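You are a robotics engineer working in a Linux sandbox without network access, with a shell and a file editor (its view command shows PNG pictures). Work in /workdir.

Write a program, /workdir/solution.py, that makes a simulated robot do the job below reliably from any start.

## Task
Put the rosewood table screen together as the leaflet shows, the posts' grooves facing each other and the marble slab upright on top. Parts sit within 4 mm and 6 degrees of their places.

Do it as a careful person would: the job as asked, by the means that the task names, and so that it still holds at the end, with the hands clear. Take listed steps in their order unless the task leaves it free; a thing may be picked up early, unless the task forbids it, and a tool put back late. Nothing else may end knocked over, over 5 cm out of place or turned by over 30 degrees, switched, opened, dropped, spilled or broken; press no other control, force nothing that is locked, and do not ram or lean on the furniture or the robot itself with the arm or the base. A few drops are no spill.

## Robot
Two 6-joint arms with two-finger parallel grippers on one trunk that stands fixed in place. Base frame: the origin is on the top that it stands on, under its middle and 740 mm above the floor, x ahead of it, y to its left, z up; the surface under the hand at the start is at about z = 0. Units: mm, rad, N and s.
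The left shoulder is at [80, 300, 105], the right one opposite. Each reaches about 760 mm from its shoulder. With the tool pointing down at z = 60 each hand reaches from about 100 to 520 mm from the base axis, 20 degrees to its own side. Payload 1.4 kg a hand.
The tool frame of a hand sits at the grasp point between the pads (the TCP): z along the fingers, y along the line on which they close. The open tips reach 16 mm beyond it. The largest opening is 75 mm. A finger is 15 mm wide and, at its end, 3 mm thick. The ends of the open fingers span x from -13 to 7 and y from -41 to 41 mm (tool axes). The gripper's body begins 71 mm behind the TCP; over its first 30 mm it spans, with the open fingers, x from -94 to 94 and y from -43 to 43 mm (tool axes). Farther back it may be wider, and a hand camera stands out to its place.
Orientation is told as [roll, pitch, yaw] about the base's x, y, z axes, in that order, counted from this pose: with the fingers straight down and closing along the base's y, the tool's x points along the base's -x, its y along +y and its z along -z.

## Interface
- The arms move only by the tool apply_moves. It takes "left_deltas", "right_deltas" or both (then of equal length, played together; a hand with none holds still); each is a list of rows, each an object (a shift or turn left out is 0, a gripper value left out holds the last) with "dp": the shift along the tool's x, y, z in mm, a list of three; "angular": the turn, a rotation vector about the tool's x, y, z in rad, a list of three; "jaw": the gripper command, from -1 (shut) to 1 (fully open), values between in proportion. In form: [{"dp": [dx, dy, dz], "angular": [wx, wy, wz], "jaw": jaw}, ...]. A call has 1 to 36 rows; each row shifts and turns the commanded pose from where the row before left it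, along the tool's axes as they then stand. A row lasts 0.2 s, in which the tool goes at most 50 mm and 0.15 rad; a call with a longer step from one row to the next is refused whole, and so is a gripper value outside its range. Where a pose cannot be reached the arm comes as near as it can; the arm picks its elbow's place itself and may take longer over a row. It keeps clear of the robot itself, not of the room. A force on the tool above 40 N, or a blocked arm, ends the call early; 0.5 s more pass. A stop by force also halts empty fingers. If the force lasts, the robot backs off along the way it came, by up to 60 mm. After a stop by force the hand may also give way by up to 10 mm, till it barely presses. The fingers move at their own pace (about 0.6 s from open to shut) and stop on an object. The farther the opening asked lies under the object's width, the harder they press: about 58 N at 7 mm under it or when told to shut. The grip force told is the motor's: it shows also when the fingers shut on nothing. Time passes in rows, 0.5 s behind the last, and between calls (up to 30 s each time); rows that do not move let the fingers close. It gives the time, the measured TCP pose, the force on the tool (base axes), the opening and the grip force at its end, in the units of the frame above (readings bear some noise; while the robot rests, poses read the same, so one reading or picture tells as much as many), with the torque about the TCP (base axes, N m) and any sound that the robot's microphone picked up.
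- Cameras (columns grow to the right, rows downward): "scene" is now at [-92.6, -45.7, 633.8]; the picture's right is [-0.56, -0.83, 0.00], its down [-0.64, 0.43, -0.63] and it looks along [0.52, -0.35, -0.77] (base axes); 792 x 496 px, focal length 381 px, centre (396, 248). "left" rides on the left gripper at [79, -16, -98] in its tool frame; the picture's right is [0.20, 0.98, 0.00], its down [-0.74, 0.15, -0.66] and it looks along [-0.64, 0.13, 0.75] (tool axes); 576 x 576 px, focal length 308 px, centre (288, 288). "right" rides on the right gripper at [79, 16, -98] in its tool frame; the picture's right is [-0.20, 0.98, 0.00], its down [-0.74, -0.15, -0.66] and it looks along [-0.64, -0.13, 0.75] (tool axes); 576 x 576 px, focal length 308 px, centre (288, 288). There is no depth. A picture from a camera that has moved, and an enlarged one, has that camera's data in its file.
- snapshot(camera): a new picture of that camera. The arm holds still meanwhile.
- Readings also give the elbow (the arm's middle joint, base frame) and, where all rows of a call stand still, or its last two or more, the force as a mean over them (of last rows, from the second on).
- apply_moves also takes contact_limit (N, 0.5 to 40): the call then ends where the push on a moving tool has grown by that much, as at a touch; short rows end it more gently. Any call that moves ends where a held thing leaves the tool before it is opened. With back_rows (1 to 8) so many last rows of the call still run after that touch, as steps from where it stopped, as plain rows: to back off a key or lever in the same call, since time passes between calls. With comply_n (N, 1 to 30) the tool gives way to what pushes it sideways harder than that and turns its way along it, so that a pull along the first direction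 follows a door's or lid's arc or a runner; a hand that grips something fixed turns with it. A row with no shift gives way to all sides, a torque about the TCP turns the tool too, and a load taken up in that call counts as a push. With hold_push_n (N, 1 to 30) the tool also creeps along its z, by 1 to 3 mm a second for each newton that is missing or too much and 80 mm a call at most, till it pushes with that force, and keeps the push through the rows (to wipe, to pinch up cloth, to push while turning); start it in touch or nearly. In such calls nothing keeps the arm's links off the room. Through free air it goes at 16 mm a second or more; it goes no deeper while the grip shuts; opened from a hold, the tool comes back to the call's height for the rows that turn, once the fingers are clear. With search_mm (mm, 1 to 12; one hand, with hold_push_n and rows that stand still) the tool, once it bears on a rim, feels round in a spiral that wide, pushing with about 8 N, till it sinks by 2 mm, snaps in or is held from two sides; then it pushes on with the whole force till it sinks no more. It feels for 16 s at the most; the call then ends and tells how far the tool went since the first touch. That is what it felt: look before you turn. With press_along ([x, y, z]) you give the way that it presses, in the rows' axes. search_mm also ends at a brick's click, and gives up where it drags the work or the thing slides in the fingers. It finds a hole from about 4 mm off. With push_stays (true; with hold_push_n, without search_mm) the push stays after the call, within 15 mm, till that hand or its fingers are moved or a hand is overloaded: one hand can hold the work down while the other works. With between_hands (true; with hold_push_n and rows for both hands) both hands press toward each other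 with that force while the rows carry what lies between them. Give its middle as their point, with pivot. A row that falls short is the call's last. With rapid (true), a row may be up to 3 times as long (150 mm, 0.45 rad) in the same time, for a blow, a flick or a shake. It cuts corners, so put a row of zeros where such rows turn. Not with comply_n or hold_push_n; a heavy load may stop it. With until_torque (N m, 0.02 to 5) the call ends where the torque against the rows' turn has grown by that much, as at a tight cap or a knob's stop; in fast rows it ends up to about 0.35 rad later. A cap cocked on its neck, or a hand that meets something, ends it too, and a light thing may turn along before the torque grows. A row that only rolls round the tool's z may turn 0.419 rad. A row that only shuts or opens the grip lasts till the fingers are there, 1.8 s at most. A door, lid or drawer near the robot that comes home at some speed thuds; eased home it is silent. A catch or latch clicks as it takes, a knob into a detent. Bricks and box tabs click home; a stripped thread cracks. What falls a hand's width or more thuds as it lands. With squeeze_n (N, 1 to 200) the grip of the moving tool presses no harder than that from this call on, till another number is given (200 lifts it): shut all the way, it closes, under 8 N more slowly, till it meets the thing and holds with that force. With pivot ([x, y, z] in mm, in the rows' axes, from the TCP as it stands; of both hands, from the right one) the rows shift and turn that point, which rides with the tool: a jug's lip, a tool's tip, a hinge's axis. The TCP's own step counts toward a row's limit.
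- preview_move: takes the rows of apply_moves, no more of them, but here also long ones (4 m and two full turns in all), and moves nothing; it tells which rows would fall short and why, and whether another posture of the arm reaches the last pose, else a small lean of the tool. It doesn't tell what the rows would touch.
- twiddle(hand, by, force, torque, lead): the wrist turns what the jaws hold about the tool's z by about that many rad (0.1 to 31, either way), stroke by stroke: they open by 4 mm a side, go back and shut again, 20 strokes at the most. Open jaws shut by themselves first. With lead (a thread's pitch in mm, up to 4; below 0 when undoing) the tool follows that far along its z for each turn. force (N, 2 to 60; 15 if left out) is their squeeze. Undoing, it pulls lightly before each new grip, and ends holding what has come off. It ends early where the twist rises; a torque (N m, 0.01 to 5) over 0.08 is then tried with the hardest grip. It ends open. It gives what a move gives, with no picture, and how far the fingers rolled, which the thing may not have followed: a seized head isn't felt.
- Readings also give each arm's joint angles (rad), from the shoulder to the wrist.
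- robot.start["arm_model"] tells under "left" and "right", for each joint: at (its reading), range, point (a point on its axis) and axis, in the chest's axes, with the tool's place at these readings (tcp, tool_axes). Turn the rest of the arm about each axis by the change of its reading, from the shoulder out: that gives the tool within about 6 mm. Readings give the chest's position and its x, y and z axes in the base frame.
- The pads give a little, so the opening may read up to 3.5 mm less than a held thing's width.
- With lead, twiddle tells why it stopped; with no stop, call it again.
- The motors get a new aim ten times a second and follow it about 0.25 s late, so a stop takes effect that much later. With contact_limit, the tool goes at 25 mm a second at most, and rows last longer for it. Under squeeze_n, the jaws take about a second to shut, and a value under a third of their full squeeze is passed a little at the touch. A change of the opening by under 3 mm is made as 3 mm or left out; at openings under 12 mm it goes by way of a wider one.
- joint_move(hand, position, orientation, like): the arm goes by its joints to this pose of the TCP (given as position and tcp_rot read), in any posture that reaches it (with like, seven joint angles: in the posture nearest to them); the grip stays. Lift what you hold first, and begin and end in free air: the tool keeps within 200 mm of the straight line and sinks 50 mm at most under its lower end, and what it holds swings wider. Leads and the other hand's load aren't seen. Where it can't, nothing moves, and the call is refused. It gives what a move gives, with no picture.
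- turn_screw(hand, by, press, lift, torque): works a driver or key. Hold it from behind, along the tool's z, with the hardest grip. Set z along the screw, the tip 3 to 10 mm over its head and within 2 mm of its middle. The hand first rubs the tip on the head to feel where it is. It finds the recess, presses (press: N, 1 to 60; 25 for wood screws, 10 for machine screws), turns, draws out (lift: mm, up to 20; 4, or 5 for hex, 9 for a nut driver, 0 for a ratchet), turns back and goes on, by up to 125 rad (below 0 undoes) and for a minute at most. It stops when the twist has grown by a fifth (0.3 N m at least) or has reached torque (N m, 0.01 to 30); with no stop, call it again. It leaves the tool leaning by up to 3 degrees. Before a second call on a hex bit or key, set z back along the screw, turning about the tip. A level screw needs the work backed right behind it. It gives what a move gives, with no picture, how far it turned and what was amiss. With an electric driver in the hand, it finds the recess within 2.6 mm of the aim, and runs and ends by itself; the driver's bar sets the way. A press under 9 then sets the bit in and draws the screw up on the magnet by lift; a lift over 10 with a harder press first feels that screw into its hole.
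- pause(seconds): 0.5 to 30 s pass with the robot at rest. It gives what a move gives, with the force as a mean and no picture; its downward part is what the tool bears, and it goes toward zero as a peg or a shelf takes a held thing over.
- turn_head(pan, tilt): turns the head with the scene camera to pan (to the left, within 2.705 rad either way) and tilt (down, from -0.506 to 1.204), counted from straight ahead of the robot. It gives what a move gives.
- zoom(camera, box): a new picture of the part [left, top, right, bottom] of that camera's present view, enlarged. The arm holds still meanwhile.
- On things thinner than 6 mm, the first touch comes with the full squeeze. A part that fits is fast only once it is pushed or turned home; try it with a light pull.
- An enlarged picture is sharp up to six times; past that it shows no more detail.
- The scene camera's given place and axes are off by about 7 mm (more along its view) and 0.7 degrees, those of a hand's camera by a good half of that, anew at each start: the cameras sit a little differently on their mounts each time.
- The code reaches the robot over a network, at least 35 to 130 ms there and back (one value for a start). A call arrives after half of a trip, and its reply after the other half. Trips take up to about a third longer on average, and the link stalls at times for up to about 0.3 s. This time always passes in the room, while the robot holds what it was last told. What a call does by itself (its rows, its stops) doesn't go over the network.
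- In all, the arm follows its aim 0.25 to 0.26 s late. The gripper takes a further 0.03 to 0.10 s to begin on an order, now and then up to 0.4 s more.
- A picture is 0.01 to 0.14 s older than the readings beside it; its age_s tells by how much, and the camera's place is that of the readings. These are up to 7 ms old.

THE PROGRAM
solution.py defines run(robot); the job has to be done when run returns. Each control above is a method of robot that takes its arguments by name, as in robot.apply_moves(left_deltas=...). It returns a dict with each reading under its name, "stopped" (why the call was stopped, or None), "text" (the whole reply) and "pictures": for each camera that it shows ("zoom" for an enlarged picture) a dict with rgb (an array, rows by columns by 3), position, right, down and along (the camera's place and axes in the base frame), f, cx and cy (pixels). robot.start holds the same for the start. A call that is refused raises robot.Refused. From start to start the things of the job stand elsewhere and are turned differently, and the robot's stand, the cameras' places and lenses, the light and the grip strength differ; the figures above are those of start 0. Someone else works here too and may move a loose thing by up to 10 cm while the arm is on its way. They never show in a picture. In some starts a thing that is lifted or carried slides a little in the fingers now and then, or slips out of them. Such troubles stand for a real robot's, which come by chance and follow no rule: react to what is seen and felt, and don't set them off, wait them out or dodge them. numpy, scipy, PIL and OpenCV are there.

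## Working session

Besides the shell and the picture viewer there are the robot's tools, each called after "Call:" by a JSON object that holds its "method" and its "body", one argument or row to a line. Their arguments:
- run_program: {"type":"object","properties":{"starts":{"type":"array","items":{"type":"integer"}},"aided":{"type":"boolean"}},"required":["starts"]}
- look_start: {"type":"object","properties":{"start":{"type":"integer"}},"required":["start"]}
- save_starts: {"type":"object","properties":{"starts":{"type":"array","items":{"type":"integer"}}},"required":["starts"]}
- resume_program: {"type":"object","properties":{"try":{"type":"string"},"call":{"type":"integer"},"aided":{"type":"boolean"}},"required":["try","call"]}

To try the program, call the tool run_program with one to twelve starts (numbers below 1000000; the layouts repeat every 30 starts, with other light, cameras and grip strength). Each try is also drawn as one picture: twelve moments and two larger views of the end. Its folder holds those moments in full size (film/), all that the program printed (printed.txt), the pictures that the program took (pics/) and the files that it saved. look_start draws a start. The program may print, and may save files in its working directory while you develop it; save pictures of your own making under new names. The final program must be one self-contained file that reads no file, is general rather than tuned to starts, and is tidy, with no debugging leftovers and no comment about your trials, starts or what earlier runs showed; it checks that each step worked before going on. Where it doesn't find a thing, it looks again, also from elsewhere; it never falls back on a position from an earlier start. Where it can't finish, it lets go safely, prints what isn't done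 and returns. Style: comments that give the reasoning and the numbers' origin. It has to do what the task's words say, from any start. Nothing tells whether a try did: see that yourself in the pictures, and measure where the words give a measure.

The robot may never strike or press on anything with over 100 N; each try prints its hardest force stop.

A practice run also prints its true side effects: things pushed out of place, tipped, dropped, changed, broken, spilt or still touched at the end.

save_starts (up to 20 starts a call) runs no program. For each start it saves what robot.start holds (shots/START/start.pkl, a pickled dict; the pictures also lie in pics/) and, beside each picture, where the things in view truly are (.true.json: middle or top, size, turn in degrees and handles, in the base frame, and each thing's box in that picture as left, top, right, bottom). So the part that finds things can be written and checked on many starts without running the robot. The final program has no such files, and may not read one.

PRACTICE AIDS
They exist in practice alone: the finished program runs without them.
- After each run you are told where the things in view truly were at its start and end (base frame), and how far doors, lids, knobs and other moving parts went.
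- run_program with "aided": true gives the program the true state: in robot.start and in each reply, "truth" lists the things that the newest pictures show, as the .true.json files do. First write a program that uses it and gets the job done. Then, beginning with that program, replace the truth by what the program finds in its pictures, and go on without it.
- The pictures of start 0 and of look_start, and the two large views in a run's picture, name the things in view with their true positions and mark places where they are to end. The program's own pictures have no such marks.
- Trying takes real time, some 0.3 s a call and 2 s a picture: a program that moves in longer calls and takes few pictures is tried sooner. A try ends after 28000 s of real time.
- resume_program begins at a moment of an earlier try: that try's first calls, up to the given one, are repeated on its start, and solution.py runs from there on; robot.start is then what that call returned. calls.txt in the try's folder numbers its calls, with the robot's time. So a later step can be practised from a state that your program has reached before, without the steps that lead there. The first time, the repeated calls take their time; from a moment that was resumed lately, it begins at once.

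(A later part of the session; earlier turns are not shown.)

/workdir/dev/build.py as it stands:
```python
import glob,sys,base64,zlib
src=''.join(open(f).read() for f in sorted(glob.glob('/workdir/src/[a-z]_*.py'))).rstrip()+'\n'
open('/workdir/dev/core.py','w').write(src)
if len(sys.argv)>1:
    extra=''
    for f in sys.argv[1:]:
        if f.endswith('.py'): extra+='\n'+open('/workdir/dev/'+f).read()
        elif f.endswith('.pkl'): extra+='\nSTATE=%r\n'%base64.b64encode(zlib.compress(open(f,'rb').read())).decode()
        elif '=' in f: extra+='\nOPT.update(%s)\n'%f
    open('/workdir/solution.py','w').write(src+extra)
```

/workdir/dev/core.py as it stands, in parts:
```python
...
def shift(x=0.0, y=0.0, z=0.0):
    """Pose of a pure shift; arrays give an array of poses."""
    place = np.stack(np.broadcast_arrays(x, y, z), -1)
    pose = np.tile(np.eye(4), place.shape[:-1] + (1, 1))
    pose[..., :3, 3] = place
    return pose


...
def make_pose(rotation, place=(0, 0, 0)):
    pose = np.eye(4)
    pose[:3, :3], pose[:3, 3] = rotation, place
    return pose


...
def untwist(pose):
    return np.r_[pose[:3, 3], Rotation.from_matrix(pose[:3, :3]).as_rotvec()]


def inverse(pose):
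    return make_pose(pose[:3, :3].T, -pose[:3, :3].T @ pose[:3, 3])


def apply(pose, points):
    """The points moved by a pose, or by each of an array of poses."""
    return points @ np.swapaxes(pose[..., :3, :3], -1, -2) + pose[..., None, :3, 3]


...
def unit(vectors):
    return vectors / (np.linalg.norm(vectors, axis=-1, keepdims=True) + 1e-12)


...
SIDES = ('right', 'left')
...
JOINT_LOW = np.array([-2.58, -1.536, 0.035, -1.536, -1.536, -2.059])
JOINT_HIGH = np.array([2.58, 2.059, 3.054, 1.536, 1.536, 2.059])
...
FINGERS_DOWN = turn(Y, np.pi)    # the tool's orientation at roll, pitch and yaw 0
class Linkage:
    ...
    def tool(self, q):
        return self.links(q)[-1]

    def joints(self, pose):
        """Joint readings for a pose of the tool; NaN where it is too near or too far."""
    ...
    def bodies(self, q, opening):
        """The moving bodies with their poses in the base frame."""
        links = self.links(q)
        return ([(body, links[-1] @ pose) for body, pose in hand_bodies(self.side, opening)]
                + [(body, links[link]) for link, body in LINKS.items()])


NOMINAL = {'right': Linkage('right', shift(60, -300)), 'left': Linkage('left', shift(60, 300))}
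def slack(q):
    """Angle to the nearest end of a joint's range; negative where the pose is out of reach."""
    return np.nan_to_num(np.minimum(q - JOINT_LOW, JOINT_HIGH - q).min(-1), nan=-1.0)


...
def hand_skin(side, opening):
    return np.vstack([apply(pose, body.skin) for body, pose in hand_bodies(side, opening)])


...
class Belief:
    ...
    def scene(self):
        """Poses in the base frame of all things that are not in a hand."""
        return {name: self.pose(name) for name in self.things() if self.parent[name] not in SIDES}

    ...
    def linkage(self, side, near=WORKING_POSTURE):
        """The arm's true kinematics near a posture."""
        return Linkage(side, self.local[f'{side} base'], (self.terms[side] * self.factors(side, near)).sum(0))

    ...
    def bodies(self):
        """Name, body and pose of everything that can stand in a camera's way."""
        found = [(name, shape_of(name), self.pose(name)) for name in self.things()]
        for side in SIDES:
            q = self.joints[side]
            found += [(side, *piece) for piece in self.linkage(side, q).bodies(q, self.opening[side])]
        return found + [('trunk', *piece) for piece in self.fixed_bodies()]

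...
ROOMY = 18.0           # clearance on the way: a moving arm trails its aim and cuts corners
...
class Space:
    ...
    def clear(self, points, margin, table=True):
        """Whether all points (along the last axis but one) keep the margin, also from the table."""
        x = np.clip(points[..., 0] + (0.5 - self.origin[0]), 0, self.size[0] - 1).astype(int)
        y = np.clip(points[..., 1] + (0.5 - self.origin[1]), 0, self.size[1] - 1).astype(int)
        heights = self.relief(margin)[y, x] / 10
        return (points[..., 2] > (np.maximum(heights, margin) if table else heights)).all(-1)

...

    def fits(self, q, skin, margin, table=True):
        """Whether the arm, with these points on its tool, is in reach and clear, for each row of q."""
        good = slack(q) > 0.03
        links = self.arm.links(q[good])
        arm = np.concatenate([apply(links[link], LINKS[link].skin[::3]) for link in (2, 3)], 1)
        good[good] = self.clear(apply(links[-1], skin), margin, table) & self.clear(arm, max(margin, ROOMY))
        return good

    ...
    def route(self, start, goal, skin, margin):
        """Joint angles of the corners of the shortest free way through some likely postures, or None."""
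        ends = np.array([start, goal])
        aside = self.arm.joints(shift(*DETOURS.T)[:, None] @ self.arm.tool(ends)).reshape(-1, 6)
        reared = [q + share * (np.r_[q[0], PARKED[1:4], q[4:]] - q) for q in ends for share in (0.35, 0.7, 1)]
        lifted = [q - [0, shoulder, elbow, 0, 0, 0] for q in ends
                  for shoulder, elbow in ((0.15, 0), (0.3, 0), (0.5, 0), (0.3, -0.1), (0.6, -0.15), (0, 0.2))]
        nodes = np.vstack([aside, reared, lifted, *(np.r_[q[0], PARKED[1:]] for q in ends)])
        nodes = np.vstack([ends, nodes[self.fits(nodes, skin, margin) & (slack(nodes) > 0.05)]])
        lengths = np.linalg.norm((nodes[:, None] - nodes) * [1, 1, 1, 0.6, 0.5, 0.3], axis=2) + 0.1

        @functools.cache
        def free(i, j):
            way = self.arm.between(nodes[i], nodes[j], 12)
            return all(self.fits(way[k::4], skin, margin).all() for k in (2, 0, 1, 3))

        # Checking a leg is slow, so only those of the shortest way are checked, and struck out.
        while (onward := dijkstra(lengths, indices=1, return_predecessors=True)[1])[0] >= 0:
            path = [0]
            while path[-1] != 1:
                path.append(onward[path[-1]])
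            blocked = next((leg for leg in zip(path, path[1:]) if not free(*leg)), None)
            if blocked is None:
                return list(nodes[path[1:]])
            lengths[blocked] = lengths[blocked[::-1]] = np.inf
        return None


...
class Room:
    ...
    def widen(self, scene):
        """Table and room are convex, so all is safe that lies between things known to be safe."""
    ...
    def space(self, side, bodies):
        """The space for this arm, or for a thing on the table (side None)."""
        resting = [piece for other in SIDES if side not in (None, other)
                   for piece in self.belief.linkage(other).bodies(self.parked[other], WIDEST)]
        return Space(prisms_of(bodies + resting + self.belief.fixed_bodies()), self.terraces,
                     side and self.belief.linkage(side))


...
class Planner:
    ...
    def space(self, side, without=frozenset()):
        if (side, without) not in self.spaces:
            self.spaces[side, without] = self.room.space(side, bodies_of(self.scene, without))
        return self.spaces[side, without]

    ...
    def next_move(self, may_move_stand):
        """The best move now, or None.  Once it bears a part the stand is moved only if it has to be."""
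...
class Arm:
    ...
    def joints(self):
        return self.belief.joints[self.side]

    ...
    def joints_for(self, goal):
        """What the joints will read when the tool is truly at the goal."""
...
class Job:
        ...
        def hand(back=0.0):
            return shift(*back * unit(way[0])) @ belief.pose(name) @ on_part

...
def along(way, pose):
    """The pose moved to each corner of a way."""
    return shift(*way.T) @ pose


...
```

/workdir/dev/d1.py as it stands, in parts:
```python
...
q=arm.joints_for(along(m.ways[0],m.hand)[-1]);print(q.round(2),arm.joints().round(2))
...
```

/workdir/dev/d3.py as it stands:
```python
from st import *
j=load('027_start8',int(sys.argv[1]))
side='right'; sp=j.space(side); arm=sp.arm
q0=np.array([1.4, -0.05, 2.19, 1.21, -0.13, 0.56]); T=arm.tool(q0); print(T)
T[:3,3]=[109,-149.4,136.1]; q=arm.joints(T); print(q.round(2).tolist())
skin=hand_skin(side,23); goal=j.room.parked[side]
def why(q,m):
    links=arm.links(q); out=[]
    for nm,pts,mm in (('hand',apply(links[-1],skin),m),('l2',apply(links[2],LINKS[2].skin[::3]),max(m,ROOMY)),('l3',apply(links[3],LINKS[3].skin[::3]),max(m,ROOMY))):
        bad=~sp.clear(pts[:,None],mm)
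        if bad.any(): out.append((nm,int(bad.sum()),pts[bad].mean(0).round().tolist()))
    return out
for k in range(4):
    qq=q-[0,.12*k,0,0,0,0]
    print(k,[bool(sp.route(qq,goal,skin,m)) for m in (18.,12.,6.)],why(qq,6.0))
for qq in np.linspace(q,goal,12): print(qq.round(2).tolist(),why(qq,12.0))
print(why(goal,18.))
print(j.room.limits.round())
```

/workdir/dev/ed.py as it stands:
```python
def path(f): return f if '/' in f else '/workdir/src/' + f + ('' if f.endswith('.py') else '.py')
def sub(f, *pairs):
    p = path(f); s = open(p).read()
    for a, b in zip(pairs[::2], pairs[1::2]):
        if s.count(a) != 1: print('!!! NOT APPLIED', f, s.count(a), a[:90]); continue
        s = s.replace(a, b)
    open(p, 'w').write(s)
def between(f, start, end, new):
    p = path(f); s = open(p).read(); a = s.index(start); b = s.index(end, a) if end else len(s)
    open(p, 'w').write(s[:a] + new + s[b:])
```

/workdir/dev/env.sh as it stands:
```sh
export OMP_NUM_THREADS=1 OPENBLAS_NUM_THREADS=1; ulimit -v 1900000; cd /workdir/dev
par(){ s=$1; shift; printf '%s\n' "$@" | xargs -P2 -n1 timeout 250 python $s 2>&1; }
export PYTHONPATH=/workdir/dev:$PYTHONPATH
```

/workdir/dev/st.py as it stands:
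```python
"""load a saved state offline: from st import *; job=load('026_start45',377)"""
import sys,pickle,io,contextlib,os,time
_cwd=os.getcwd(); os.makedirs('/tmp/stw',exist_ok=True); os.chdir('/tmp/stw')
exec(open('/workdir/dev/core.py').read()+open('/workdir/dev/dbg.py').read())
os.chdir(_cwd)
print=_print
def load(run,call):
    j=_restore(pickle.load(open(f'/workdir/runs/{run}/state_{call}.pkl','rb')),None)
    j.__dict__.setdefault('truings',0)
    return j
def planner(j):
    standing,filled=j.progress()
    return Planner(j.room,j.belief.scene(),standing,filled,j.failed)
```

```bash
cd /workdir/dev; . ./env.sh; python - <<'E'
from ed import *
sub('g_plan', '''    def fits(self, q, skin, margin, table=True):
        """Whether the arm, with these points on its tool, is in reach and clear, for each row of q."""''',
'''    def fits(self, q, skin, margin, table=True, arm_margin=ROOMY):
        """Whether the arm, with these points on its tool, is in reach and clear, for each row of q."""''',
'self.clear(arm, max(margin, ROOMY))', 'self.clear(arm, max(margin, arm_margin))',
'''        ends = np.array([start, goal])
''', '''        ends = np.clip([start, goal], JOINT_LOW + 0.04, JOINT_HIGH - 0.04)    # either may be at a limit
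''',
'all(self.fits(way[k::4], skin, margin).all() for k in (2, 0, 1, 3))', 'all(self.fits(way[k::4], skin, margin, arm_margin=margin).all() for k in (2, 0, 1, 3))',
'return list(nodes[path[1:]])', 'return [*nodes[path[1:-1]], goal]')
E
python build.py; python d3.py 75 | sed -n 5,9p; cat d1.py
```

```text
[1.48, -0.09, 1.94, 1.51, -0.11, 0.48]
0 [True, True, True] [('l3', 2, [40.0, -27.0, 274.0])]
1 [True, True, True] []
2 [True, True, True] []
3 [True, True, True] []
from st import *
j=load('026_start45',377);pl=planner(j);m=pl.next_move(True);print(_desc(m) if 0 else m.name,m.side,m.ways,m.hand.round(1))
arm=j.arms['left'];sp=j.space('left');skin=hand_skin('left',20)
q=arm.joints_for(along(m.ways[0],m.hand)[-1]);print(q.round(2),arm.joints().round(2))
for mg in (18,12,6): print(mg,sp.fits(np.array([q,arm.joints()]),skin,mg),sp.route(arm.joints(),q,skin,mg))
links=sp.arm.links(q)
for l in (2,3): print(l,[sp.clear(apply(links[l],LINKS[l].skin[::3]),mg) for mg in (2,6,12,18,20)])
print([sp.clear(apply(links[-1],skin),mg) for mg in (2,6,12,18,20)])
sp2=pl.space('left');q2=sp2.arm.joints(along(m.ways[0],m.hand)[-1]);print(q2.round(3),q.round(3),sp2.fits(q2[None],skin,18),slack(q),slack(q2))
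np.set_printoptions(precision=2)
start=arm.joints();print(start)
for via in ([np.r_[q[0],PARKED[1:]]],[]):
  a=start
  for b in via+[q]:
    way=sp.arm.between(a,b,12);links=sp.arm.links(way)
    print('leg',b,'\n hand',''.join('.' if x else 'X' for x in sp.clear(apply(links[-1],skin),6)),*['\n l%d   '%l+''.join('.' if x else 'X' for x in sp.clear(apply(links[l],LINKS[l].skin[::3]),18)) for l in (2,3)],'\n slack',slack(way).min())
    bad=~sp.clear(apply(links[-1],skin),6)
    if bad.any():
        P=apply(links[-1][bad.argmax()],skin);print(P[~sp.clear(P[:,None],6)][:3])
    for l in (2,3):
      bad=~sp.clear(apply(links[l],LINKS[l].skin[::3]),18)
      if bad.any():
        P=apply(links[l][bad.argmax()],LINKS[l].skin[::3]);print(l,P[~sp.clear(P[:,None],18)][:3])
    a=b
print(j.room.limits, {n:T[:3,3] for n,T in j.belief.scene().items()})
```

```bash
cd /workdir/dev; . ./env.sh; cat > d4.py <<'E'
from st import *
import glob
for run,call in (('026_start45',377),('026_start47',None)):
    if call is None: call=max(int(f.split('_')[-1][:-4]) for f in glob.glob(f'/workdir/runs/{run}/state_*.pkl'))
    j=load(run,call);j.room.widen(j.belief.scene());pl=planner(j);m=pl.next_move(True);print(run,call,m.name,m.side)
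    arm=j.arms[m.side];sp=j.space(m.side);skin=hand_skin(m.side,20)
    q=arm.joints_for(along(m.ways[0],m.hand)[-1])
    print([bool(sp.route(j.room.parked[m.side],q,skin,mg)) for mg in (18.,12.,6.)])
E
python d4.py
```

```text
026_start45 377 bracket2 left
[True, True, True]
026_start47 532 bracket4 left
[True, True, True]
```

```bash
cd /workdir/dev; . ./env.sh; python build.py dbg.py maxtroubles=3
```

```text
(no output)
```

Call:
{"method": "run_program", "body": {
  "starts": [63,70,71,87,66,78]
}}

```text
start 63: the program ran to its end; ended at 757 s after 527 calls; force stops 0; side effects: none; picture: runs/028_start63/film.png
truly, at the start (base frame, mm): screen stand middle [277.0, 34.0, 14.0], turned -122.0 degrees; grooved post middle [159.0, -185.0, 9.0], turned 122.0 degrees; grooved post middle [256.0, -196.0, 9.0], turned 91.0 degrees; carved bracket middle [266.0, 318.0, 46.0], turned -171.0 degrees; carved bracket middle [272.0, 278.0, 46.0], turned -171.0 degrees; carved bracket middle [279.0, 239.0, 46.0], turned -171.0 degrees; carved bracket middle [285.0, 200.0, 46.0], turned -171.0 degrees; carved panel middle [323.0, 266.0, 25.0], turned -81.0 degrees; cross rail middle [348.0, -186.0, 8.0], turned 62.0 degrees; marble slab middle [368.0, 274.0, 89.0], turned -81.0 degrees; slotted holder middle [319.0, 266.0, 11.0], turned -81.0 degrees; small block middle [338.0, 460.0, 11.0], turned -76.0 degrees; small block middle [188.0, 489.0, 11.0], turned -102.0 degrees; leaflet middle [545.0, 31.0, 133.0], turned -82.0 degrees; small block middle [256.0, 557.0, 11.0], turned -87.0 degrees; large cap block middle [363.0, 610.0, 18.0], turned -82.0 degrees
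truly, at the end (base frame, mm): screen stand middle [257.0, 1.0, 14.0], turned -90.0 degrees; grooved post middle [256.0, -77.0, 82.0], turned 90.0 degrees; grooved post middle [257.0, 80.0, 82.0], turned -90.0 degrees; carved bracket middle [286.0, 79.0, 53.0], turned 0.0 degrees; carved bracket middle [228.0, 79.0, 53.0], turned 180.0 degrees; carved bracket middle [228.0, -77.0, 53.0], turned 180.0 degrees; carved panel middle [257.0, 1.0, 47.0], turned -90.0 degrees; cross rail middle [257.0, 1.0, 74.0], turned 90.0 degrees; marble slab middle [257.0, 2.0, 164.0], turned -90.0 degrees; slotted holder middle [320.0, 266.0, 11.0], turned -81.0 degrees; small block middle [338.0, 460.0, 11.0], turned -76.0 degrees; small block middle [256.0, 489.0, 11.0], turned -99.0 degrees; small block middle [188.0, 489.0, 11.0], turned -102.0 degrees; small block middle [328.0, 525.0, 11.0], turned 10.0 degrees; small block middle [256.0, 557.0, 11.0], turned -87.0 degrees; small block middle [188.0, 557.0, 11.0], turned 5.0 degrees
c527 The screen is put together.
sdr> sdr> p2r* p1r p1r b1l b1l b2l b3l> b3r b4l> b4l pll rlr sbr**
end calls 527 pics 138 real 740s sim 756s

start 70: the program ran to its end; ended at 965 s after 673 calls; force stops 0; side effects: none; picture: runs/028_start70/film.png
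truly, at the start (base frame, mm): screen stand middle [274.0, -70.0, 14.0], turned -143.0 degrees; grooved post middle [154.0, -277.0, 9.0], turned 82.0 degrees; grooved post middle [254.0, -309.0, 9.0], turned 113.0 degrees; carved bracket middle [245.0, 257.0, 46.0], turned 152.0 degrees; carved bracket middle [226.0, 222.0, 46.0], turned 152.0 degrees; carved bracket middle [207.0, 187.0, 46.0], turned 152.0 degrees; carved bracket middle [188.0, 152.0, 46.0], turned 152.0 degrees; carved panel middle [259.0, 182.0, 25.0], turned -118.0 degrees; cross rail middle [15.0, -136.0, 8.0], turned 9.0 degrees; marble slab middle [300.0, 160.0, 89.0], turned -118.0 degrees; small block middle [338.0, 360.0, 11.0], turned -76.0 degrees; small block middle [328.0, 425.0, 11.0], turned 10.0 degrees; small block middle [256.0, 389.0, 11.0], turned -99.0 degrees; slotted holder middle [256.0, 184.0, 11.0], turned -118.0 degrees; leaflet middle [543.0, -117.0, 133.0], turned -84.0 degrees; large cap block middle [363.0, 510.0, 18.0], turned -82.0 degrees
truly, at the end (base frame, mm): screen stand middle [230.0, -54.0, 14.0], turned -91.0 degrees; grooved post middle [228.0, -132.0, 82.0], turned 89.0 degrees; grooved post middle [232.0, 24.0, 82.0], turned -91.0 degrees; carved bracket middle [245.0, 257.0, 46.0], turned 152.0 degrees; carved bracket middle [121.0, 34.0, 4.0], turned 52.0 degrees; carved bracket middle [257.0, -132.0, 53.0], turned -1.0 degrees; carved bracket middle [199.0, -131.0, 53.0], turned 179.0 degrees; carved panel middle [259.0, 182.0, 25.0], turned -118.0 degrees; cross rail middle [15.0, -136.0, 8.0], turned 9.0 degrees; marble slab middle [300.0, 160.0, 89.0], turned -118.0 degrees; small block middle [338.0, 360.0, 11.0], turned -76.0 degrees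; small block middle [256.0, 389.0, 11.0], turned -99.0 degrees; slotted holder middle [256.0, 184.0, 11.0], turned -118.0 degrees; small block middle [328.0, 425.0, 11.0], turned 10.0 degrees; small block middle [188.0, 389.0, 11.0], turned -102.0 degrees; small block middle [256.0, 457.0, 11.0], turned -87.0 degrees
c460 The bracket3 does not go home.
c498 The bracket3 does not go home.
c501 Trouble: a pose is out of reach of the left arm.
c501 Trouble: the bracket3 can be put nowhere.
c571 Trouble: not found: bracket3.
c606 Trouble: the bracket3 is not where it was.
c671 Trouble: not found: bracket3.
EXC SystemError('max troubles')
sdr> sdr> p1r> p1r p2r> p2r** p2r b1l> b1l> b1r b2l> b2r b3l> b3l************* b3r
end calls 673 pics 232 real 895s sim 965s

start 71: the program ran to its end; ended at 883 s after 565 calls; force stops 0; side effects: none; picture: runs/028_start71/film.png
truly, at the start (base frame, mm): screen stand middle [231.0, 22.0, 14.0], turned 23.0 degrees; grooved post middle [154.0, -172.0, 9.0], turned 107.0 degrees; grooved post middle [229.0, -203.0, 9.0], turned 95.0 degrees; carved bracket middle [254.0, 298.0, 46.0], turned -167.0 degrees; carved bracket middle [263.0, 259.0, 46.0], turned -167.0 degrees; carved bracket middle [272.0, 220.0, 46.0], turned -167.0 degrees; carved bracket middle [281.0, 181.0, 46.0], turned -167.0 degrees; carved panel middle [314.0, 251.0, 25.0], turned -77.0 degrees; cross rail middle [322.0, -226.0, 8.0], turned -113.0 degrees; marble slab middle [359.0, 261.0, 89.0], turned -77.0 degrees; slotted holder middle [310.0, 250.0, 11.0], turned -77.0 degrees; leaflet middle [507.0, -96.0, 133.0], turned -99.0 degrees; small block middle [338.0, 460.0, 11.0], turned -76.0 degrees; small block middle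 [188.0, 489.0, 11.0], turned -102.0 degrees; small block middle [256.0, 557.0, 11.0], turned -87.0 degrees; large cap block middle [363.0, 610.0, 18.0], turned -82.0 degrees
truly, at the end (base frame, mm): screen stand middle [276.0, -7.0, 14.0], turned -1.0 degrees; grooved post middle [356.0, -9.0, 82.0], turned 179.0 degrees; grooved post middle [195.0, -6.0, 82.0], turned -1.0 degrees; carved bracket middle [353.0, -38.0, 53.0], turned -93.0 degrees; carved bracket middle [197.0, -34.0, 53.0], turned -90.0 degrees; carved bracket middle [354.0, 20.0, 53.0], turned 89.0 degrees; carved bracket middle [199.0, 24.0, 53.0], turned 89.0 degrees; cross rail middle [274.0, -6.0, 74.0], turned 179.0 degrees; marble slab middle [274.0, -8.0, 164.0], turned 178.0 degrees; slotted holder middle [310.0, 250.0, 11.0], turned -76.0 degrees; small block middle [338.0, 460.0, 11.0], turned -76.0 degrees; leaflet middle [507.0, -96.0, 133.0], turned -99.0 degrees; small block middle [256.0, 489.0, 11.0], turned -99.0 degrees; small block middle [188.0, 489.0, 11.0], turned -102.0 degrees; small block middle [328.0, 525.0, 11.0], turned 10.0 degrees; small block middle [256.0, 557.0, 11.0], turned -87.0 degrees
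c565 The screen is put together.
sdr> sdr> p1r p2r** p2r b1l b1l* b2l b3l> b3r* b4l> b4r* pll rlr sbr sbl sbl
end calls 565 pics 148 real 818s sim 881s

start 87: the program ran to its end; ended at 291 s after 172 calls; force stops 0; side effects: none; picture: runs/028_start87/film.png
truly, at the start (base frame, mm): screen stand middle [281.0, 94.0, 14.0], turned -144.0 degrees; grooved post middle [77.0, 142.0, 9.0], turned 41.0 degrees; grooved post middle [86.0, -35.0, 9.0], turned 33.0 degrees; carved bracket middle [323.0, 468.0, 46.0], turned 157.0 degrees; carved bracket middle [308.0, 431.0, 46.0], turned 157.0 degrees; carved bracket middle [293.0, 394.0, 46.0], turned 157.0 degrees; carved bracket middle [277.0, 357.0, 46.0], turned 157.0 degrees; carved panel middle [345.0, 394.0, 25.0], turned -113.0 degrees; cross rail middle [167.0, -97.0, 8.0], turned -106.0 degrees; marble slab middle [387.0, 376.0, 89.0], turned -113.0 degrees; slotted holder middle [341.0, 396.0, 11.0], turned -113.0 degrees; leaflet middle [499.0, -37.0, 133.0], turned -131.0 degrees; small block middle [598.0, 544.0, 11.0], turned -40.0 degrees; small block middle [598.0, 448.0, 11.0], turned -144.0 degrees
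truly, at the end (base frame, mm): screen stand middle [264.0, 96.0, 14.0], turned -45.0 degrees; grooved post middle [77.0, 142.0, 9.0], turned 41.0 degrees; carved bracket middle [323.0, 468.0, 46.0], turned 157.0 degrees; carved bracket middle [308.0, 431.0, 46.0], turned 157.0 degrees; carved bracket middle [293.0, 394.0, 46.0], turned 157.0 degrees; carved bracket middle [277.0, 357.0, 46.0], turned 157.0 degrees; carved panel middle [345.0, 394.0, 25.0], turned -113.0 degrees; cross rail middle [167.0, -97.0, 8.0], turned -106.0 degrees; marble slab middle [387.0, 377.0, 89.0], turned -113.0 degrees; slotted holder middle [341.0, 396.0, 11.0], turned -113.0 degrees; leaflet middle [499.0, -37.0, 133.0], turned -131.0 degrees
c63 Trouble: the stand is not where it was.
c116 Trouble: the grip on the post1 is 0 mm wide.
c142 Trouble: the grip on the post1 is 0 mm wide.
c168 Trouble: the grip on the post1 is 0 mm wide.
EXC SystemError('max troubles')
sdl> sdl> sdl> p1l p1l p1l
end calls 172 pics 65 real 304s sim 291s

start 66: the program ran to its end; ended at 873 s after 596 calls; force stops 0; side effects: none; picture: runs/028_start66/film.png
truly, at the start (base frame, mm): screen stand middle [257.0, -329.0, 14.0], turned -94.0 degrees; grooved post middle [117.0, -469.0, 9.0], turned 63.0 degrees; grooved post middle [192.0, -515.0, 9.0], turned 86.0 degrees; carved bracket middle [327.0, -24.0, 46.0], turned 172.0 degrees; carved bracket middle [321.0, -64.0, 46.0], turned 172.0 degrees; carved bracket middle [315.0, -103.0, 46.0], turned 172.0 degrees; carved bracket middle [309.0, -143.0, 46.0], turned 172.0 degrees; carved panel middle [365.0, -90.0, 25.0], turned -98.0 degrees; cross rail middle [539.0, -577.0, 8.0], turned 39.0 degrees; marble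 slab middle [411.0, -97.0, 89.0], turned -98.0 degrees; large cap block middle [413.0, 260.0, 18.0], turned -82.0 degrees; small block middle [306.0, 275.0, 11.0], turned -6.0 degrees; column plinth middle [328.0, 400.0, 69.0], turned -90.0 degrees; small block middle [378.0, 175.0, 11.0], turned 10.0 degrees; small block middle [306.0, 207.0, 11.0], turned -87.0 degrees; leaflet middle [571.0, -257.0, 133.0], turned -90.0 degrees
truly, at the end (base frame, mm): screen stand middle [321.0, -360.0, 14.0], turned -42.0 degrees; grooved post middle [262.0, -306.0, 82.0], turned -42.0 degrees; grooved post middle [380.0, -414.0, 82.0], turned 138.0 degrees; carved bracket middle [398.0, -391.0, 53.0], turned 48.0 degrees; carved bracket middle [283.0, -286.0, 53.0], turned 47.0 degrees; carved bracket middle [244.0, -329.0, 53.0], turned -132.0 degrees; carved bracket middle [359.0, -434.0, 53.0], turned -133.0 degrees; cross rail middle [321.0, -360.0, 74.0], turned -43.0 degrees; marble slab middle [320.0, -358.0, 164.0], turned 138.0 degrees; column plinth middle [328.0, 400.0, 69.0], turned -90.0 degrees; large cap block middle [413.0, 260.0, 18.0], turned -82.0 degrees; small block middle [378.0, 175.0, 11.0], turned 10.0 degrees; small block middle [306.0, 139.0, 11.0], turned -99.0 degrees; leaflet middle [571.0, -257.0, 133.0], turned -90.0 degrees; small block middle [388.0, 110.0, 11.0], turned -76.0 degrees; slotted holder middle [362.0, -90.0, 11.0], turned -98.0 degrees
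c596 The screen is put together.
sdr> sdr> p2r p2r* p1r> p1r p1r b1r b2r b3r> b3r* b4r> b4r plr rlr> rlr sbr**
end calls 596 pics 158 real 804s sim 871s

start 78: the program ran to its end; ended at 950 s after 647 calls; force stops 0; side effects: none; picture: runs/028_start78/film.png
truly, at the start (base frame, mm): screen stand middle [264.0, -325.0, 14.0], turned -8.0 degrees; grooved post middle [335.0, -556.0, 9.0], turned 95.0 degrees; grooved post middle [263.0, -510.0, 9.0], turned 85.0 degrees; carved bracket middle [151.0, 0.0, 46.0], turned 169.0 degrees; carved bracket middle [143.0, -39.0, 46.0], turned 169.0 degrees; carved bracket middle [135.0, -78.0, 46.0], turned 169.0 degrees; carved bracket middle [127.0, -117.0, 46.0], turned 169.0 degrees; carved panel middle [186.0, -68.0, 25.0], turned -101.0 degrees; cross rail middle [210.0, -508.0, 8.0], turned 96.0 degrees; marble slab middle [231.0, -77.0, 89.0], turned -101.0 degrees; large cap block middle [413.0, 260.0, 18.0], turned -82.0 degrees; small block middle [306.0, 275.0, 11.0], turned -6.0 degrees; column plinth middle [328.0, 400.0, 69.0], turned -90.0 degrees; leaflet middle [542.0, -345.0, 133.0], turned -73.0 degrees; small block middle [378.0, 175.0, 11.0], turned 10.0 degrees; small block middle [306.0, 207.0, 11.0], turned -87.0 degrees
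truly, at the end (base frame, mm): screen stand middle [301.0, -416.0, 14.0], turned 1.0 degrees; grooved post middle [223.0, -418.0, 82.0], turned 2.0 degrees; grooved post middle [379.0, -414.0, 82.0], turned -179.0 degrees; carved bracket middle [378.0, -385.0, 53.0], turned 91.0 degrees; carved bracket middle [223.0, -446.0, 53.0], turned -89.0 degrees; carved bracket middle [379.0, -443.0, 53.0], turned -89.0 degrees; carved bracket middle [222.0, -388.0, 53.0], turned 91.0 degrees; carved panel middle [300.0, -416.0, 47.0], turned -179.0 degrees; cross rail middle [301.0, -416.0, 74.0], turned -178.0 degrees; marble slab middle [302.0, -416.0, 164.0], turned -179.0 degrees; column plinth middle [328.0, 400.0, 69.0], turned -90.0 degrees; small block middle [306.0, 275.0, 11.0], turned -6.0 degrees; small block middle [238.0, 275.0, 11.0], turned -83.0 degrees; small block middle [306.0, 207.0, 11.0], turned -87.0 degrees; small block middle [238.0, 207.0, 11.0], turned 5.0 degrees; large cap block middle [413.0, 260.0, 18.0], turned -82.0 degrees
c647 The screen is put together.
p2r rlr> sdr> p2r* p1r> p1r* p1r b4r b1r> b1r b2l> b2l> b2r b3r> b3r plr rlr sbr
end calls 647 pics 172 real 835s sim 950s
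```

```bash
cd /workdir/dev; . ./env.sh; ./lg 28_start87 8 30 | head -40; ./lg 28_start87 98 128
```

```text
[8] ## take stock
[15] credit holder support 0.15 match 0.64 size 731 -> 0
[15] fit 0 c15 s holder id 0.15/0.63 sh0.29 f 1811 [-2.9 0.8 3.8 0.2 -0.7 4.9]
[16] fit 1 c16 s holder id 0.11/0.27 sh0.18 f 1844 [22.3 -15.9 -24. -0.6 -0.8 6. ]
[17] credit holder support 0.13 match 0.34 size 586 -> 0
[17] fit 2 c17 s holder id 0.17/0.13 sh0.26 f 1844 [8. 23. 3.2 0.4 0. -3.8]
[20] credit leaflet1 support 0.68 match 0.25 size 269 -> 161
[20] fit 3 c20 s leaflet1 id 0.68 sh1.00 f 787 [2.4 0.3 9. -0.2 -0.3 -2.1]
[21] credit leaflet2 support 0.13 match 0.05 size 210 -> 0
[21] fit 4 c21 s leaflet2 id 0.13 sh0.91 f 913 [-41.7 -5.3 -0.1 -0. -0. -17.3]
[22] credit leaflet2 support 0.11 match -0.02 size 173 -> 0
[22] fit 5 c22 s leaflet2 id 0.11 sh0.65 f 754 [-8.3 14.7 -0.4 0.1 0.1 0.8]
[23] credit stand support 0.69 match 0.95 size 631 -> 453
[23] credit stand support 0.69 match 0.95 size 631 -> 453
[23] fit 6 c23 s stand id 0.69/0.69 sh1.00 f 1217 [-5. -5.6 -3.8 -0.7 0.2 0. ]
[24] credit rail support 0.78 match 0.90 size 184 -> 274
[24] credit post1 support 0.30 match 0.73 size 314 -> 0
[24] credit post1 support 0.15 match 0.73 size 314 -> 0
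[24] fit 7 c24 s rail id 0.78/0.30/0.15 sh1.00 f 1826 [3.7 2.8 -0.6 0. 0. 4. ]
[27] credit post1 support 0.63 match 0.69 size 228 -> 220
[27] credit post1 support 0.52 match 0.75 size 234 -> 209
[27] fit 8 c27 s post1 id 0.63/0.52 sh1.00 f 1534 [0. 0.8 -22.1 1.8 -0. 0. ]
[30] credit post2 support 0.25 match 0.55 size 316 -> 0
[30] credit post2 support 0.25 match 0.56 size 308 -> 0
[30] fit 9 c30 s post2 id 0.25/0.25 sh1.00 f 1844 [-0. -12. 1.8 1.3 0. 0. ]
[98] line to [256.9 103.3 21.3] miss [-0.4 0.6 -1.7] F [-2.5 0.6 1.9] w 17.7
[99] line to [257.3 102.7 23. ] miss [-0.2 -0. -0.8] F [-1.1 1.4 -0.7] w 17.7
[100] jaw 33.6 -> 33.6
[101] line to [257.3 102.7 43. ] miss [1.2 -1.7 0.4] F [-2.5 1.9 -1.5] w 33.6
[102] line to [257.3 102.7 63. ] miss [0.9 -1.4 -0.3] F [-0.1 0.2 -1.4] w 33.6
[103] fit 36 c103 l stand True 0.67/0.67 sh0.62 f 368 [-1.2 -1.7 0.4 0.5 0.1 0.2]
[103] ## c103 213s plan(9s) post1:l -> post2 tilt 63 drop 0
[104] jaw 36 -> 36.6
[107] fit 37 c107 l post1 True 0.56/0.55 sh1.00 f 543 [0.1 0.3 -0.9 0.2 -0.1 0. ]
[108] line to [56.3 129.8 46.4] miss [-0.3 -0.5 -8.8] F [-0.1 0.8 1.3] w 36.6
[109] fit 38 c109 l post1 True 0.56/0.56 sh1.00 f 532 [0. 0. 0.1 0.1 -0. -0. ]
[110] line to [56.4 129.8 36.4] miss [-0.3 0.5 -18.5] F [1. -0.1 0.1] w 36.6
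[111] line to [56.4 129.8 36.4] miss [-0.3 0.5 -18.5] F [1. 0.1 1.3] w 36.6
[112] line to [56.4 129.8 36.4] miss [1. -1.7 -19.5] F [0.2 0.9 1.7] w 36.6
[113] line to [56.4 129.8 36.4] miss [0.8 -1.9 -20.4] F [-0.1 -0.6 1.1] w 36.6
[113] settled [0.8 -1.9 -20.4] rot [0.6 -0. 0.6] F [-0.1 -0.6 1.1]
[114] line to [56.4 129.8 24.4] miss [1.9 -2.5 -30.8] F [0.9 0.2 1.1] w 36.6
[115] line to [56.4 129.8 24.4] miss [1.9 -2.5 -30.8] F [-0.4 0.1 0.6] w 36.6
[116] jaw 0.0 -> 0.0
[116] ## c116 Trouble: the grip on the post1 is 0 mm wide.
[117] jaw 12.0 -> 12.0
[118] line to [54.4 131.9 63.3] miss [-1. 1.2 -30.7] F [-0.6 -0.2 -2.1] w 12.0
[120] ## take stock
[121] fit 39 c121 s rail True 0.78/0.77 sh1.00 f 1834 [0.1 1.3 -0.2 0. 0. 0.1]
[124] fit 40 c124 s post1 True 0.51/0.51 sh1.00 f 1800 [-0.3 0.4 -1.3 0.2 -0.1 0. ]
[128] fit 41 c128 s holder True 0.60/0.60 sh0.35 f 1319 [1. -0.3 -0.7 0. -0. 0.1]
```

```bash
cd /workdir/dev; . ./env.sh; ls ../runs/028_start87/ ../runs/028_start87/film; sed -n 106,116p ../runs/028_start87/calls.txt; cat > d5.py <<'E'
from st import *
j=load('028_start87',103);pl=planner(j);m=pl.next_move(True);print(m.name,m.side,m.ways,'\n',m.hand.round(2))
arm=j.arms['left']; 
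for dz in (0,30,60):
    q=arm.joints_for(shift(z=dz)@m.hand);print(q.round(2).tolist())
    L_=j.belief.linkage('left'); 
    for k,(b,T) in enumerate(L_.bodies(q,36)):
        P=apply(T,b.skin); r=np.hypot(P[:,0]+15,P[:,1]); r2=np.hypot(P[:,0]-60,P[:,1]-300); print('  ',k,'trunk',r.min().round(),P[r.argmin()].round(),'turret',r2.min().round(),P[r2.argmin()].round())
E
python d5.py
```

```text
../runs/028_start87/:
calls.txt
film
film.png
log.txt
obs.pkl
ov.pkl
pics
printed.txt
solution.py
state_103.pkl
state_129.pkl
state_155.pkl
state_57.pkl
state_75.pkl

../runs/028_start87/film:
00_0s.png
01_11s.png
02_24s.png
03_37s.png
04_63s.png
05_111s.png
06_136s.png
07_162s.png
08_203s.png
09_220s.png
10_252s.png
11_291s.png
106 182.6 s joint_move
107 182.7 s zoom
108 183.9 s apply_moves
109 183.9 s zoom
110 185.9 s apply_moves
111 186.7 s apply_moves
112 189.2 s apply_moves
113 191.8 s apply_moves
114 193.4 s apply_moves
115 194.1 s apply_moves
116 195.1 s apply_moves
post1 left [array([[ 0.,  0., 40.]]), array([[0., 0., 8.]]), array([[ 0.,  0., 16.]]), array([[-25.2,  25. ,  53.3]])] 
 [[ -0.7  -0.7  -0.3  56.4]
 [ -0.6   0.8  -0.3 129.8]
 [  0.5   0.   -0.9  24.4]
 [  0.    0.    0.    1. ]]
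[-0.93, -0.5, 2.76, 0.79, -0.48, 1.66]
   0 trunk 144.0 [ 33. 136.  12.] turret 73.0 [106. 243.  35.]
   1 trunk 130.0 [ 59. 106.  12.] turret 142.0 [151. 191.  34.]
   2 trunk 159.0 [ 98. 111.  76.] turret 81.0 [113. 238.  39.]
   3 trunk 99.0 [ 43.  80. 157.] turret 128.0 [108. 181. 123.]
   4 trunk 259.0 [ 69. 245.  86.] turret 6.0 [ 54. 300. 226.]
   5 trunk 221.0 [137. 161. 214.] turret 4.0 [ 56. 299. 288.]
   6 trunk 212.0 [133. 151. 154.] turret 83.0 [113. 236. 261.]
[-0.93, -0.56, 2.66, 0.95, -0.48, 1.66]
   0 trunk 144.0 [ 34. 136.  42.] turret 74.0 [106. 243.  65.]
   1 trunk 130.0 [ 59. 106.  42.] turret 143.0 [151. 191.  64.]
   2 trunk 159.0 [ 99. 111. 106.] turret 82.0 [113. 238.  69.]
   3 trunk 99.0 [ 43.  80. 188.] turret 128.0 [108. 181. 153.]
   4 trunk 258.0 [ 70. 244.  88.] turret 5.0 [ 57. 296. 203.]
   5 trunk 221.0 [138. 159. 250.] turret 6.0 [ 63. 305. 310.]
   6 trunk 212.0 [133. 151. 184.] turret 83.0 [113. 236. 291.]
[-0.93, -0.6, 2.55, 1.1, -0.48, 1.66]
   0 trunk 144.0 [ 34. 136.  72.] turret 74.0 [106. 242.  95.]
   1 trunk 130.0 [ 59. 106.  72.] turret 143.0 [152. 190.  95.]
   2 trunk 159.0 [ 99. 111. 136.] turret 82.0 [113. 238.  99.]
   3 trunk 99.0 [ 43.  80. 218.] turret 128.0 [108. 181. 183.]
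   4 trunk 258.0 [ 70. 243.  89.] turret 5.0 [ 55. 298. 203.]
   5 trunk 221.0 [138. 159. 285.] turret 7.0 [ 62. 306. 334.]
   6 trunk 212.0 [133. 151. 214.] turret 84.0 [113. 236. 321.]
```

View /workdir/runs/028_start87/film.png

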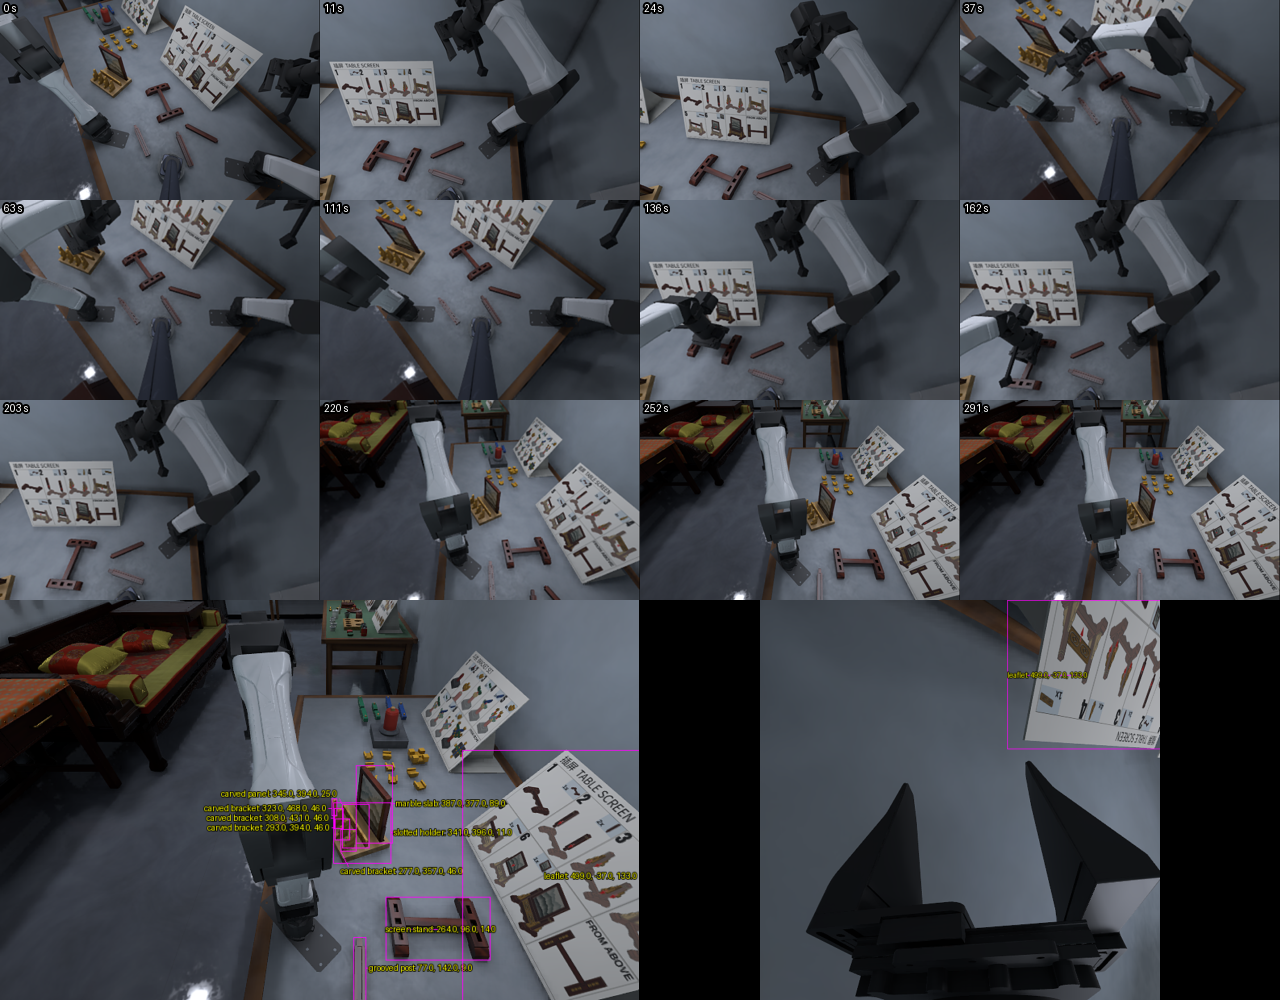

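```bash
cd /workdir/dev; . ./env.sh; cat > x3.py <<'E'

def run(robot):
    r = robot.start
    P(r['left_position'], r['left_tcp_rot'], r['left_joint angles'])
    T = make_pose(Rotation.from_euler('xyz', r['left_tcp_rot']).as_matrix(), r['left_position']) @ FINGERS_DOWN
    def rows(*d): return [{'dp': (T[:3, :3].T @ np.array(x, float)).tolist()} for x in d]
    P(robot.preview_move(left_deltas=rows(*[(0, 0, -5)] * 9)))
    P(robot.preview_move(left_deltas=rows((0, -20, 0), (0, 0, -45)))['text'])
    P(robot.preview_move(left_deltas=rows((20, 0, 0), (0, 0, -45)))['text'])
    P(robot.apply_moves(left_deltas=rows(*[(0, 0, -5)] * 8))['text'])
E
cat dbg.py x3.py > dbgx.py; python build.py dbgx.py
```

```text
(no output)
```

Call:
{"method": "resume_program", "body": {
  "try": "028_start87",
  "call": 106
}}

```text
start 87: the program ran to its end; ended at 184 s after 4 calls; force stops 0; side effects: none; picture: runs/029_start87/film.png
truly, at the start (base frame, mm): screen stand middle [281.0, 94.0, 14.0], turned -144.0 degrees; grooved post middle [77.0, 142.0, 9.0], turned 41.0 degrees; grooved post middle [86.0, -35.0, 9.0], turned 33.0 degrees; carved bracket middle [323.0, 468.0, 46.0], turned 157.0 degrees; carved bracket middle [308.0, 431.0, 46.0], turned 157.0 degrees; carved bracket middle [293.0, 394.0, 46.0], turned 157.0 degrees; carved bracket middle [277.0, 357.0, 46.0], turned 157.0 degrees; carved panel middle [345.0, 394.0, 25.0], turned -113.0 degrees; cross rail middle [167.0, -97.0, 8.0], turned -106.0 degrees; marble slab middle [387.0, 376.0, 89.0], turned -113.0 degrees; slotted holder middle [341.0, 396.0, 11.0], turned -113.0 degrees; leaflet middle [499.0, -37.0, 133.0], turned -131.0 degrees; small block middle [598.0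, 544.0, 11.0], turned -40.0 degrees; small block middle [598.0, 448.0, 11.0], turned -144.0 degrees
truly, at the end (base frame, mm): screen stand middle [264.0, 96.0, 14.0], turned -45.0 degrees; grooved post middle [86.0, -35.0, 9.0], turned 33.0 degrees; carved bracket middle [323.0, 468.0, 46.0], turned 157.0 degrees; carved bracket middle [308.0, 431.0, 46.0], turned 157.0 degrees; carved panel middle [345.0, 394.0, 25.0], turned -113.0 degrees; cross rail middle [167.0, -97.0, 8.0], turned -106.0 degrees; marble slab middle [387.0, 377.0, 89.0], turned -113.0 degrees; slotted holder middle [341.0, 396.0, 11.0], turned -113.0 degrees; leaflet middle [499.0, -37.0, 133.0], turned -131.0 degrees
[53.8, 115.8, 67.6] [-0.066, 0.478, 0.688] [0.934, -0.585, 0.0, 2.623, 1.002, 1.098, 1.662]
{'stopped': None, 'text': "left hand would fall short: row 3, 4, 5, 6, 7, 8, 9 (row 3: the arm would meet the robot's body; short by 4.0 mm and 0.0 rad; no clear posture reaches the last pose from here; it does with the tool turned by [0.0, 0.244, -0.105] rad about the base axes)", 'left hand would fall short': "row 3, 4, 5, 6, 7, 8, 9 (row 3: the arm would meet the robot's body; short by 4.0 mm and 0.0 rad; no clear posture reaches the last pose from here; it does with the tool turned by [0.0, 0.244, -0.105] rad about the base axes)", 'pictures': {}}
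every row is in reach
every row is in reach
t: 183.9
left_position: [53.4, 115.4, 58.4]
left_tcp_rot: [-0.071, 0.478, 0.688]
left_ft_force: [0.2, 0.0, 1.3]
left_wrist_torque: [0.04, 0.02, 0.01]
left_gripper_width: 36.6
left_gripper_force: 0.1
left_joint angles: [0.935, -0.578, 0.0, 2.658, 0.955, 1.098, 1.667]
left_elbow: [-13.9, 400.1, 325.9]
left hand out of reach, approached as far as the arm can: row 3 (row 3: the arm would meet the robot's body; short by 3.0 mm and 0.0 rad)
right_position: [290.3, -299.1, 312.6]
right_tcp_rot: [-0.007, -0.688, 0.009]
right_ft_force: [-0.2, 0.1, -0.3]
right_wrist_torque: [-0.02, -0.03, -0.01]
right_gripper_width: 75.0
right_gripper_force: 0.1
right_joint angles: [0.009, -0.353, 0.0, 1.405, 1.401, 1.578, 0.0]
right_elbow: [-11.0, -300.9, 352.9]
left joints allow a turn about the tool's z of: [1.92, -0.349]
chest position: [0.0, 0.1, 105.1]
chest axes: [[1.0, 0.0, 0.0], [0.0, 1.0, 0.0], [0.0, 0.0, 1.0]]
head pan, tilt: [-0.702, 0.887]
```

```bash
cd /workdir/dev; . ./env.sh; cat > x3.py <<'E'

def run(robot):
    import re
    r = robot.start; rnd = np.random.default_rng(0); out = []
    for side in SIDES:
        N = NOMINAL[side]
        T0 = make_pose(Rotation.from_euler('xyz', r[side + '_tcp_rot']).as_matrix(), r[side + '_position']) @ FINGERS_DOWN
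        q0 = N.joints(T0); n = 0
        while n < 220:
            q = rnd.uniform(JOINT_LOW + 0.06, JOINT_HIGH - 0.06); q[0] = rnd.uniform(-2.2, 2.2); T = N.tool(q)
            if T[2, 2] > -0.15 or not 15 < T[2, 3] < 240 or np.abs(N.joints(T) - q).max() > 1e-6 or np.isnan(N.joints(T)).any(): continue
            P_ = apply(T, hand_skin(side, 30)[::5])
            if P_[:, 2].min() < 0 or T[0, 3] < -40: continue
            cs = [np.array([-15, 0]), N.base[:2, 3]]
            d = [np.linalg.norm(P_[:, :2] - c, axis=1) for c in cs]; k = int(d[1].min() < d[0].min())
            if d[k].min() > 50: continue
            away = np.r_[unit(P_[d[k].argmin(), :2] - cs[k] + 0.3 * (P_[:, :2].mean(0) - cs[k])), 0]
            poses = shift(*(np.arange(31)[::-1, None] * 4.0 * away).T) @ T
            qs = N.joints(poses)
            if (slack(qs) < 0.04).any(): continue
            pre = N.tool(np.linspace(q0, qs[0], 7))[:-1]; pre[0] = T0
            allp = np.concatenate([pre, poses]); ms = [untwist(inverse(a) @ b).tolist() for a, b in zip(allp, allp[1:])]
            try: t = robot.preview_move(**{side + '_deltas': [{'dp': m[:3], 'angular': m[3:]} for m in ms]})['text']
            except robot.Refused as e: t = 'refused ' + str(e)
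            out.append((side, k, qs, t)); n += 1
    _pk.dump(out, open('probe.pkl', 'wb'))
E
cat dbg.py x3.py > dbgx.py; python build.py dbgx.py
```

```text
(no output)
```

Call:
{"method": "run_program", "body": {
  "starts": [87],
  "aided": true
}}

```text
start 87: the program ran to its end; ended at 34 s after 440 calls; force stops 0; side effects: none; picture: runs/030_start87/film.png
truly, at the start (base frame, mm): screen stand middle [281.0, 94.0, 14.0], turned -144.0 degrees; grooved post middle [77.0, 142.0, 9.0], turned 41.0 degrees; grooved post middle [86.0, -35.0, 9.0], turned 33.0 degrees; carved bracket middle [323.0, 468.0, 46.0], turned 157.0 degrees; carved bracket middle [308.0, 431.0, 46.0], turned 157.0 degrees; carved bracket middle [293.0, 394.0, 46.0], turned 157.0 degrees; carved bracket middle [277.0, 357.0, 46.0], turned 157.0 degrees; carved panel middle [345.0, 394.0, 25.0], turned -113.0 degrees; cross rail middle [167.0, -97.0, 8.0], turned -106.0 degrees; marble slab middle [387.0, 376.0, 89.0], turned -113.0 degrees; slotted holder middle [341.0, 396.0, 11.0], turned -113.0 degrees; leaflet middle [499.0, -37.0, 133.0], turned -131.0 degrees; small block middle [598.0, 544.0, 11.0], turned -40.0 degrees; small block middle [598.0, 448.0, 11.0], turned -144.0 degrees
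truly, at the end (base frame, mm): screen stand middle [281.0, 94.0, 14.0], turned -144.0 degrees; grooved post middle [77.0, 142.0, 9.0], turned 41.0 degrees; grooved post middle [86.0, -35.0, 9.0], turned 33.0 degrees; carved bracket middle [323.0, 468.0, 46.0], turned 157.0 degrees; carved bracket middle [308.0, 431.0, 46.0], turned 157.0 degrees; carved bracket middle [293.0, 394.0, 46.0], turned 157.0 degrees; carved bracket middle [277.0, 357.0, 46.0], turned 157.0 degrees; carved panel middle [345.0, 394.0, 25.0], turned -113.0 degrees; cross rail middle [167.0, -97.0, 8.0], turned -106.0 degrees; marble slab middle [387.0, 376.0, 89.0], turned -113.0 degrees; slotted holder middle [341.0, 396.0, 11.0], turned -113.0 degrees; leaflet middle [499.0, -37.0, 133.0], turned -131.0 degrees; small block middle [598.0, 544.0, 11.0], turned -40.0 degrees; small block middle [598.0, 448.0, 11.0], turned -144.0 degrees
```

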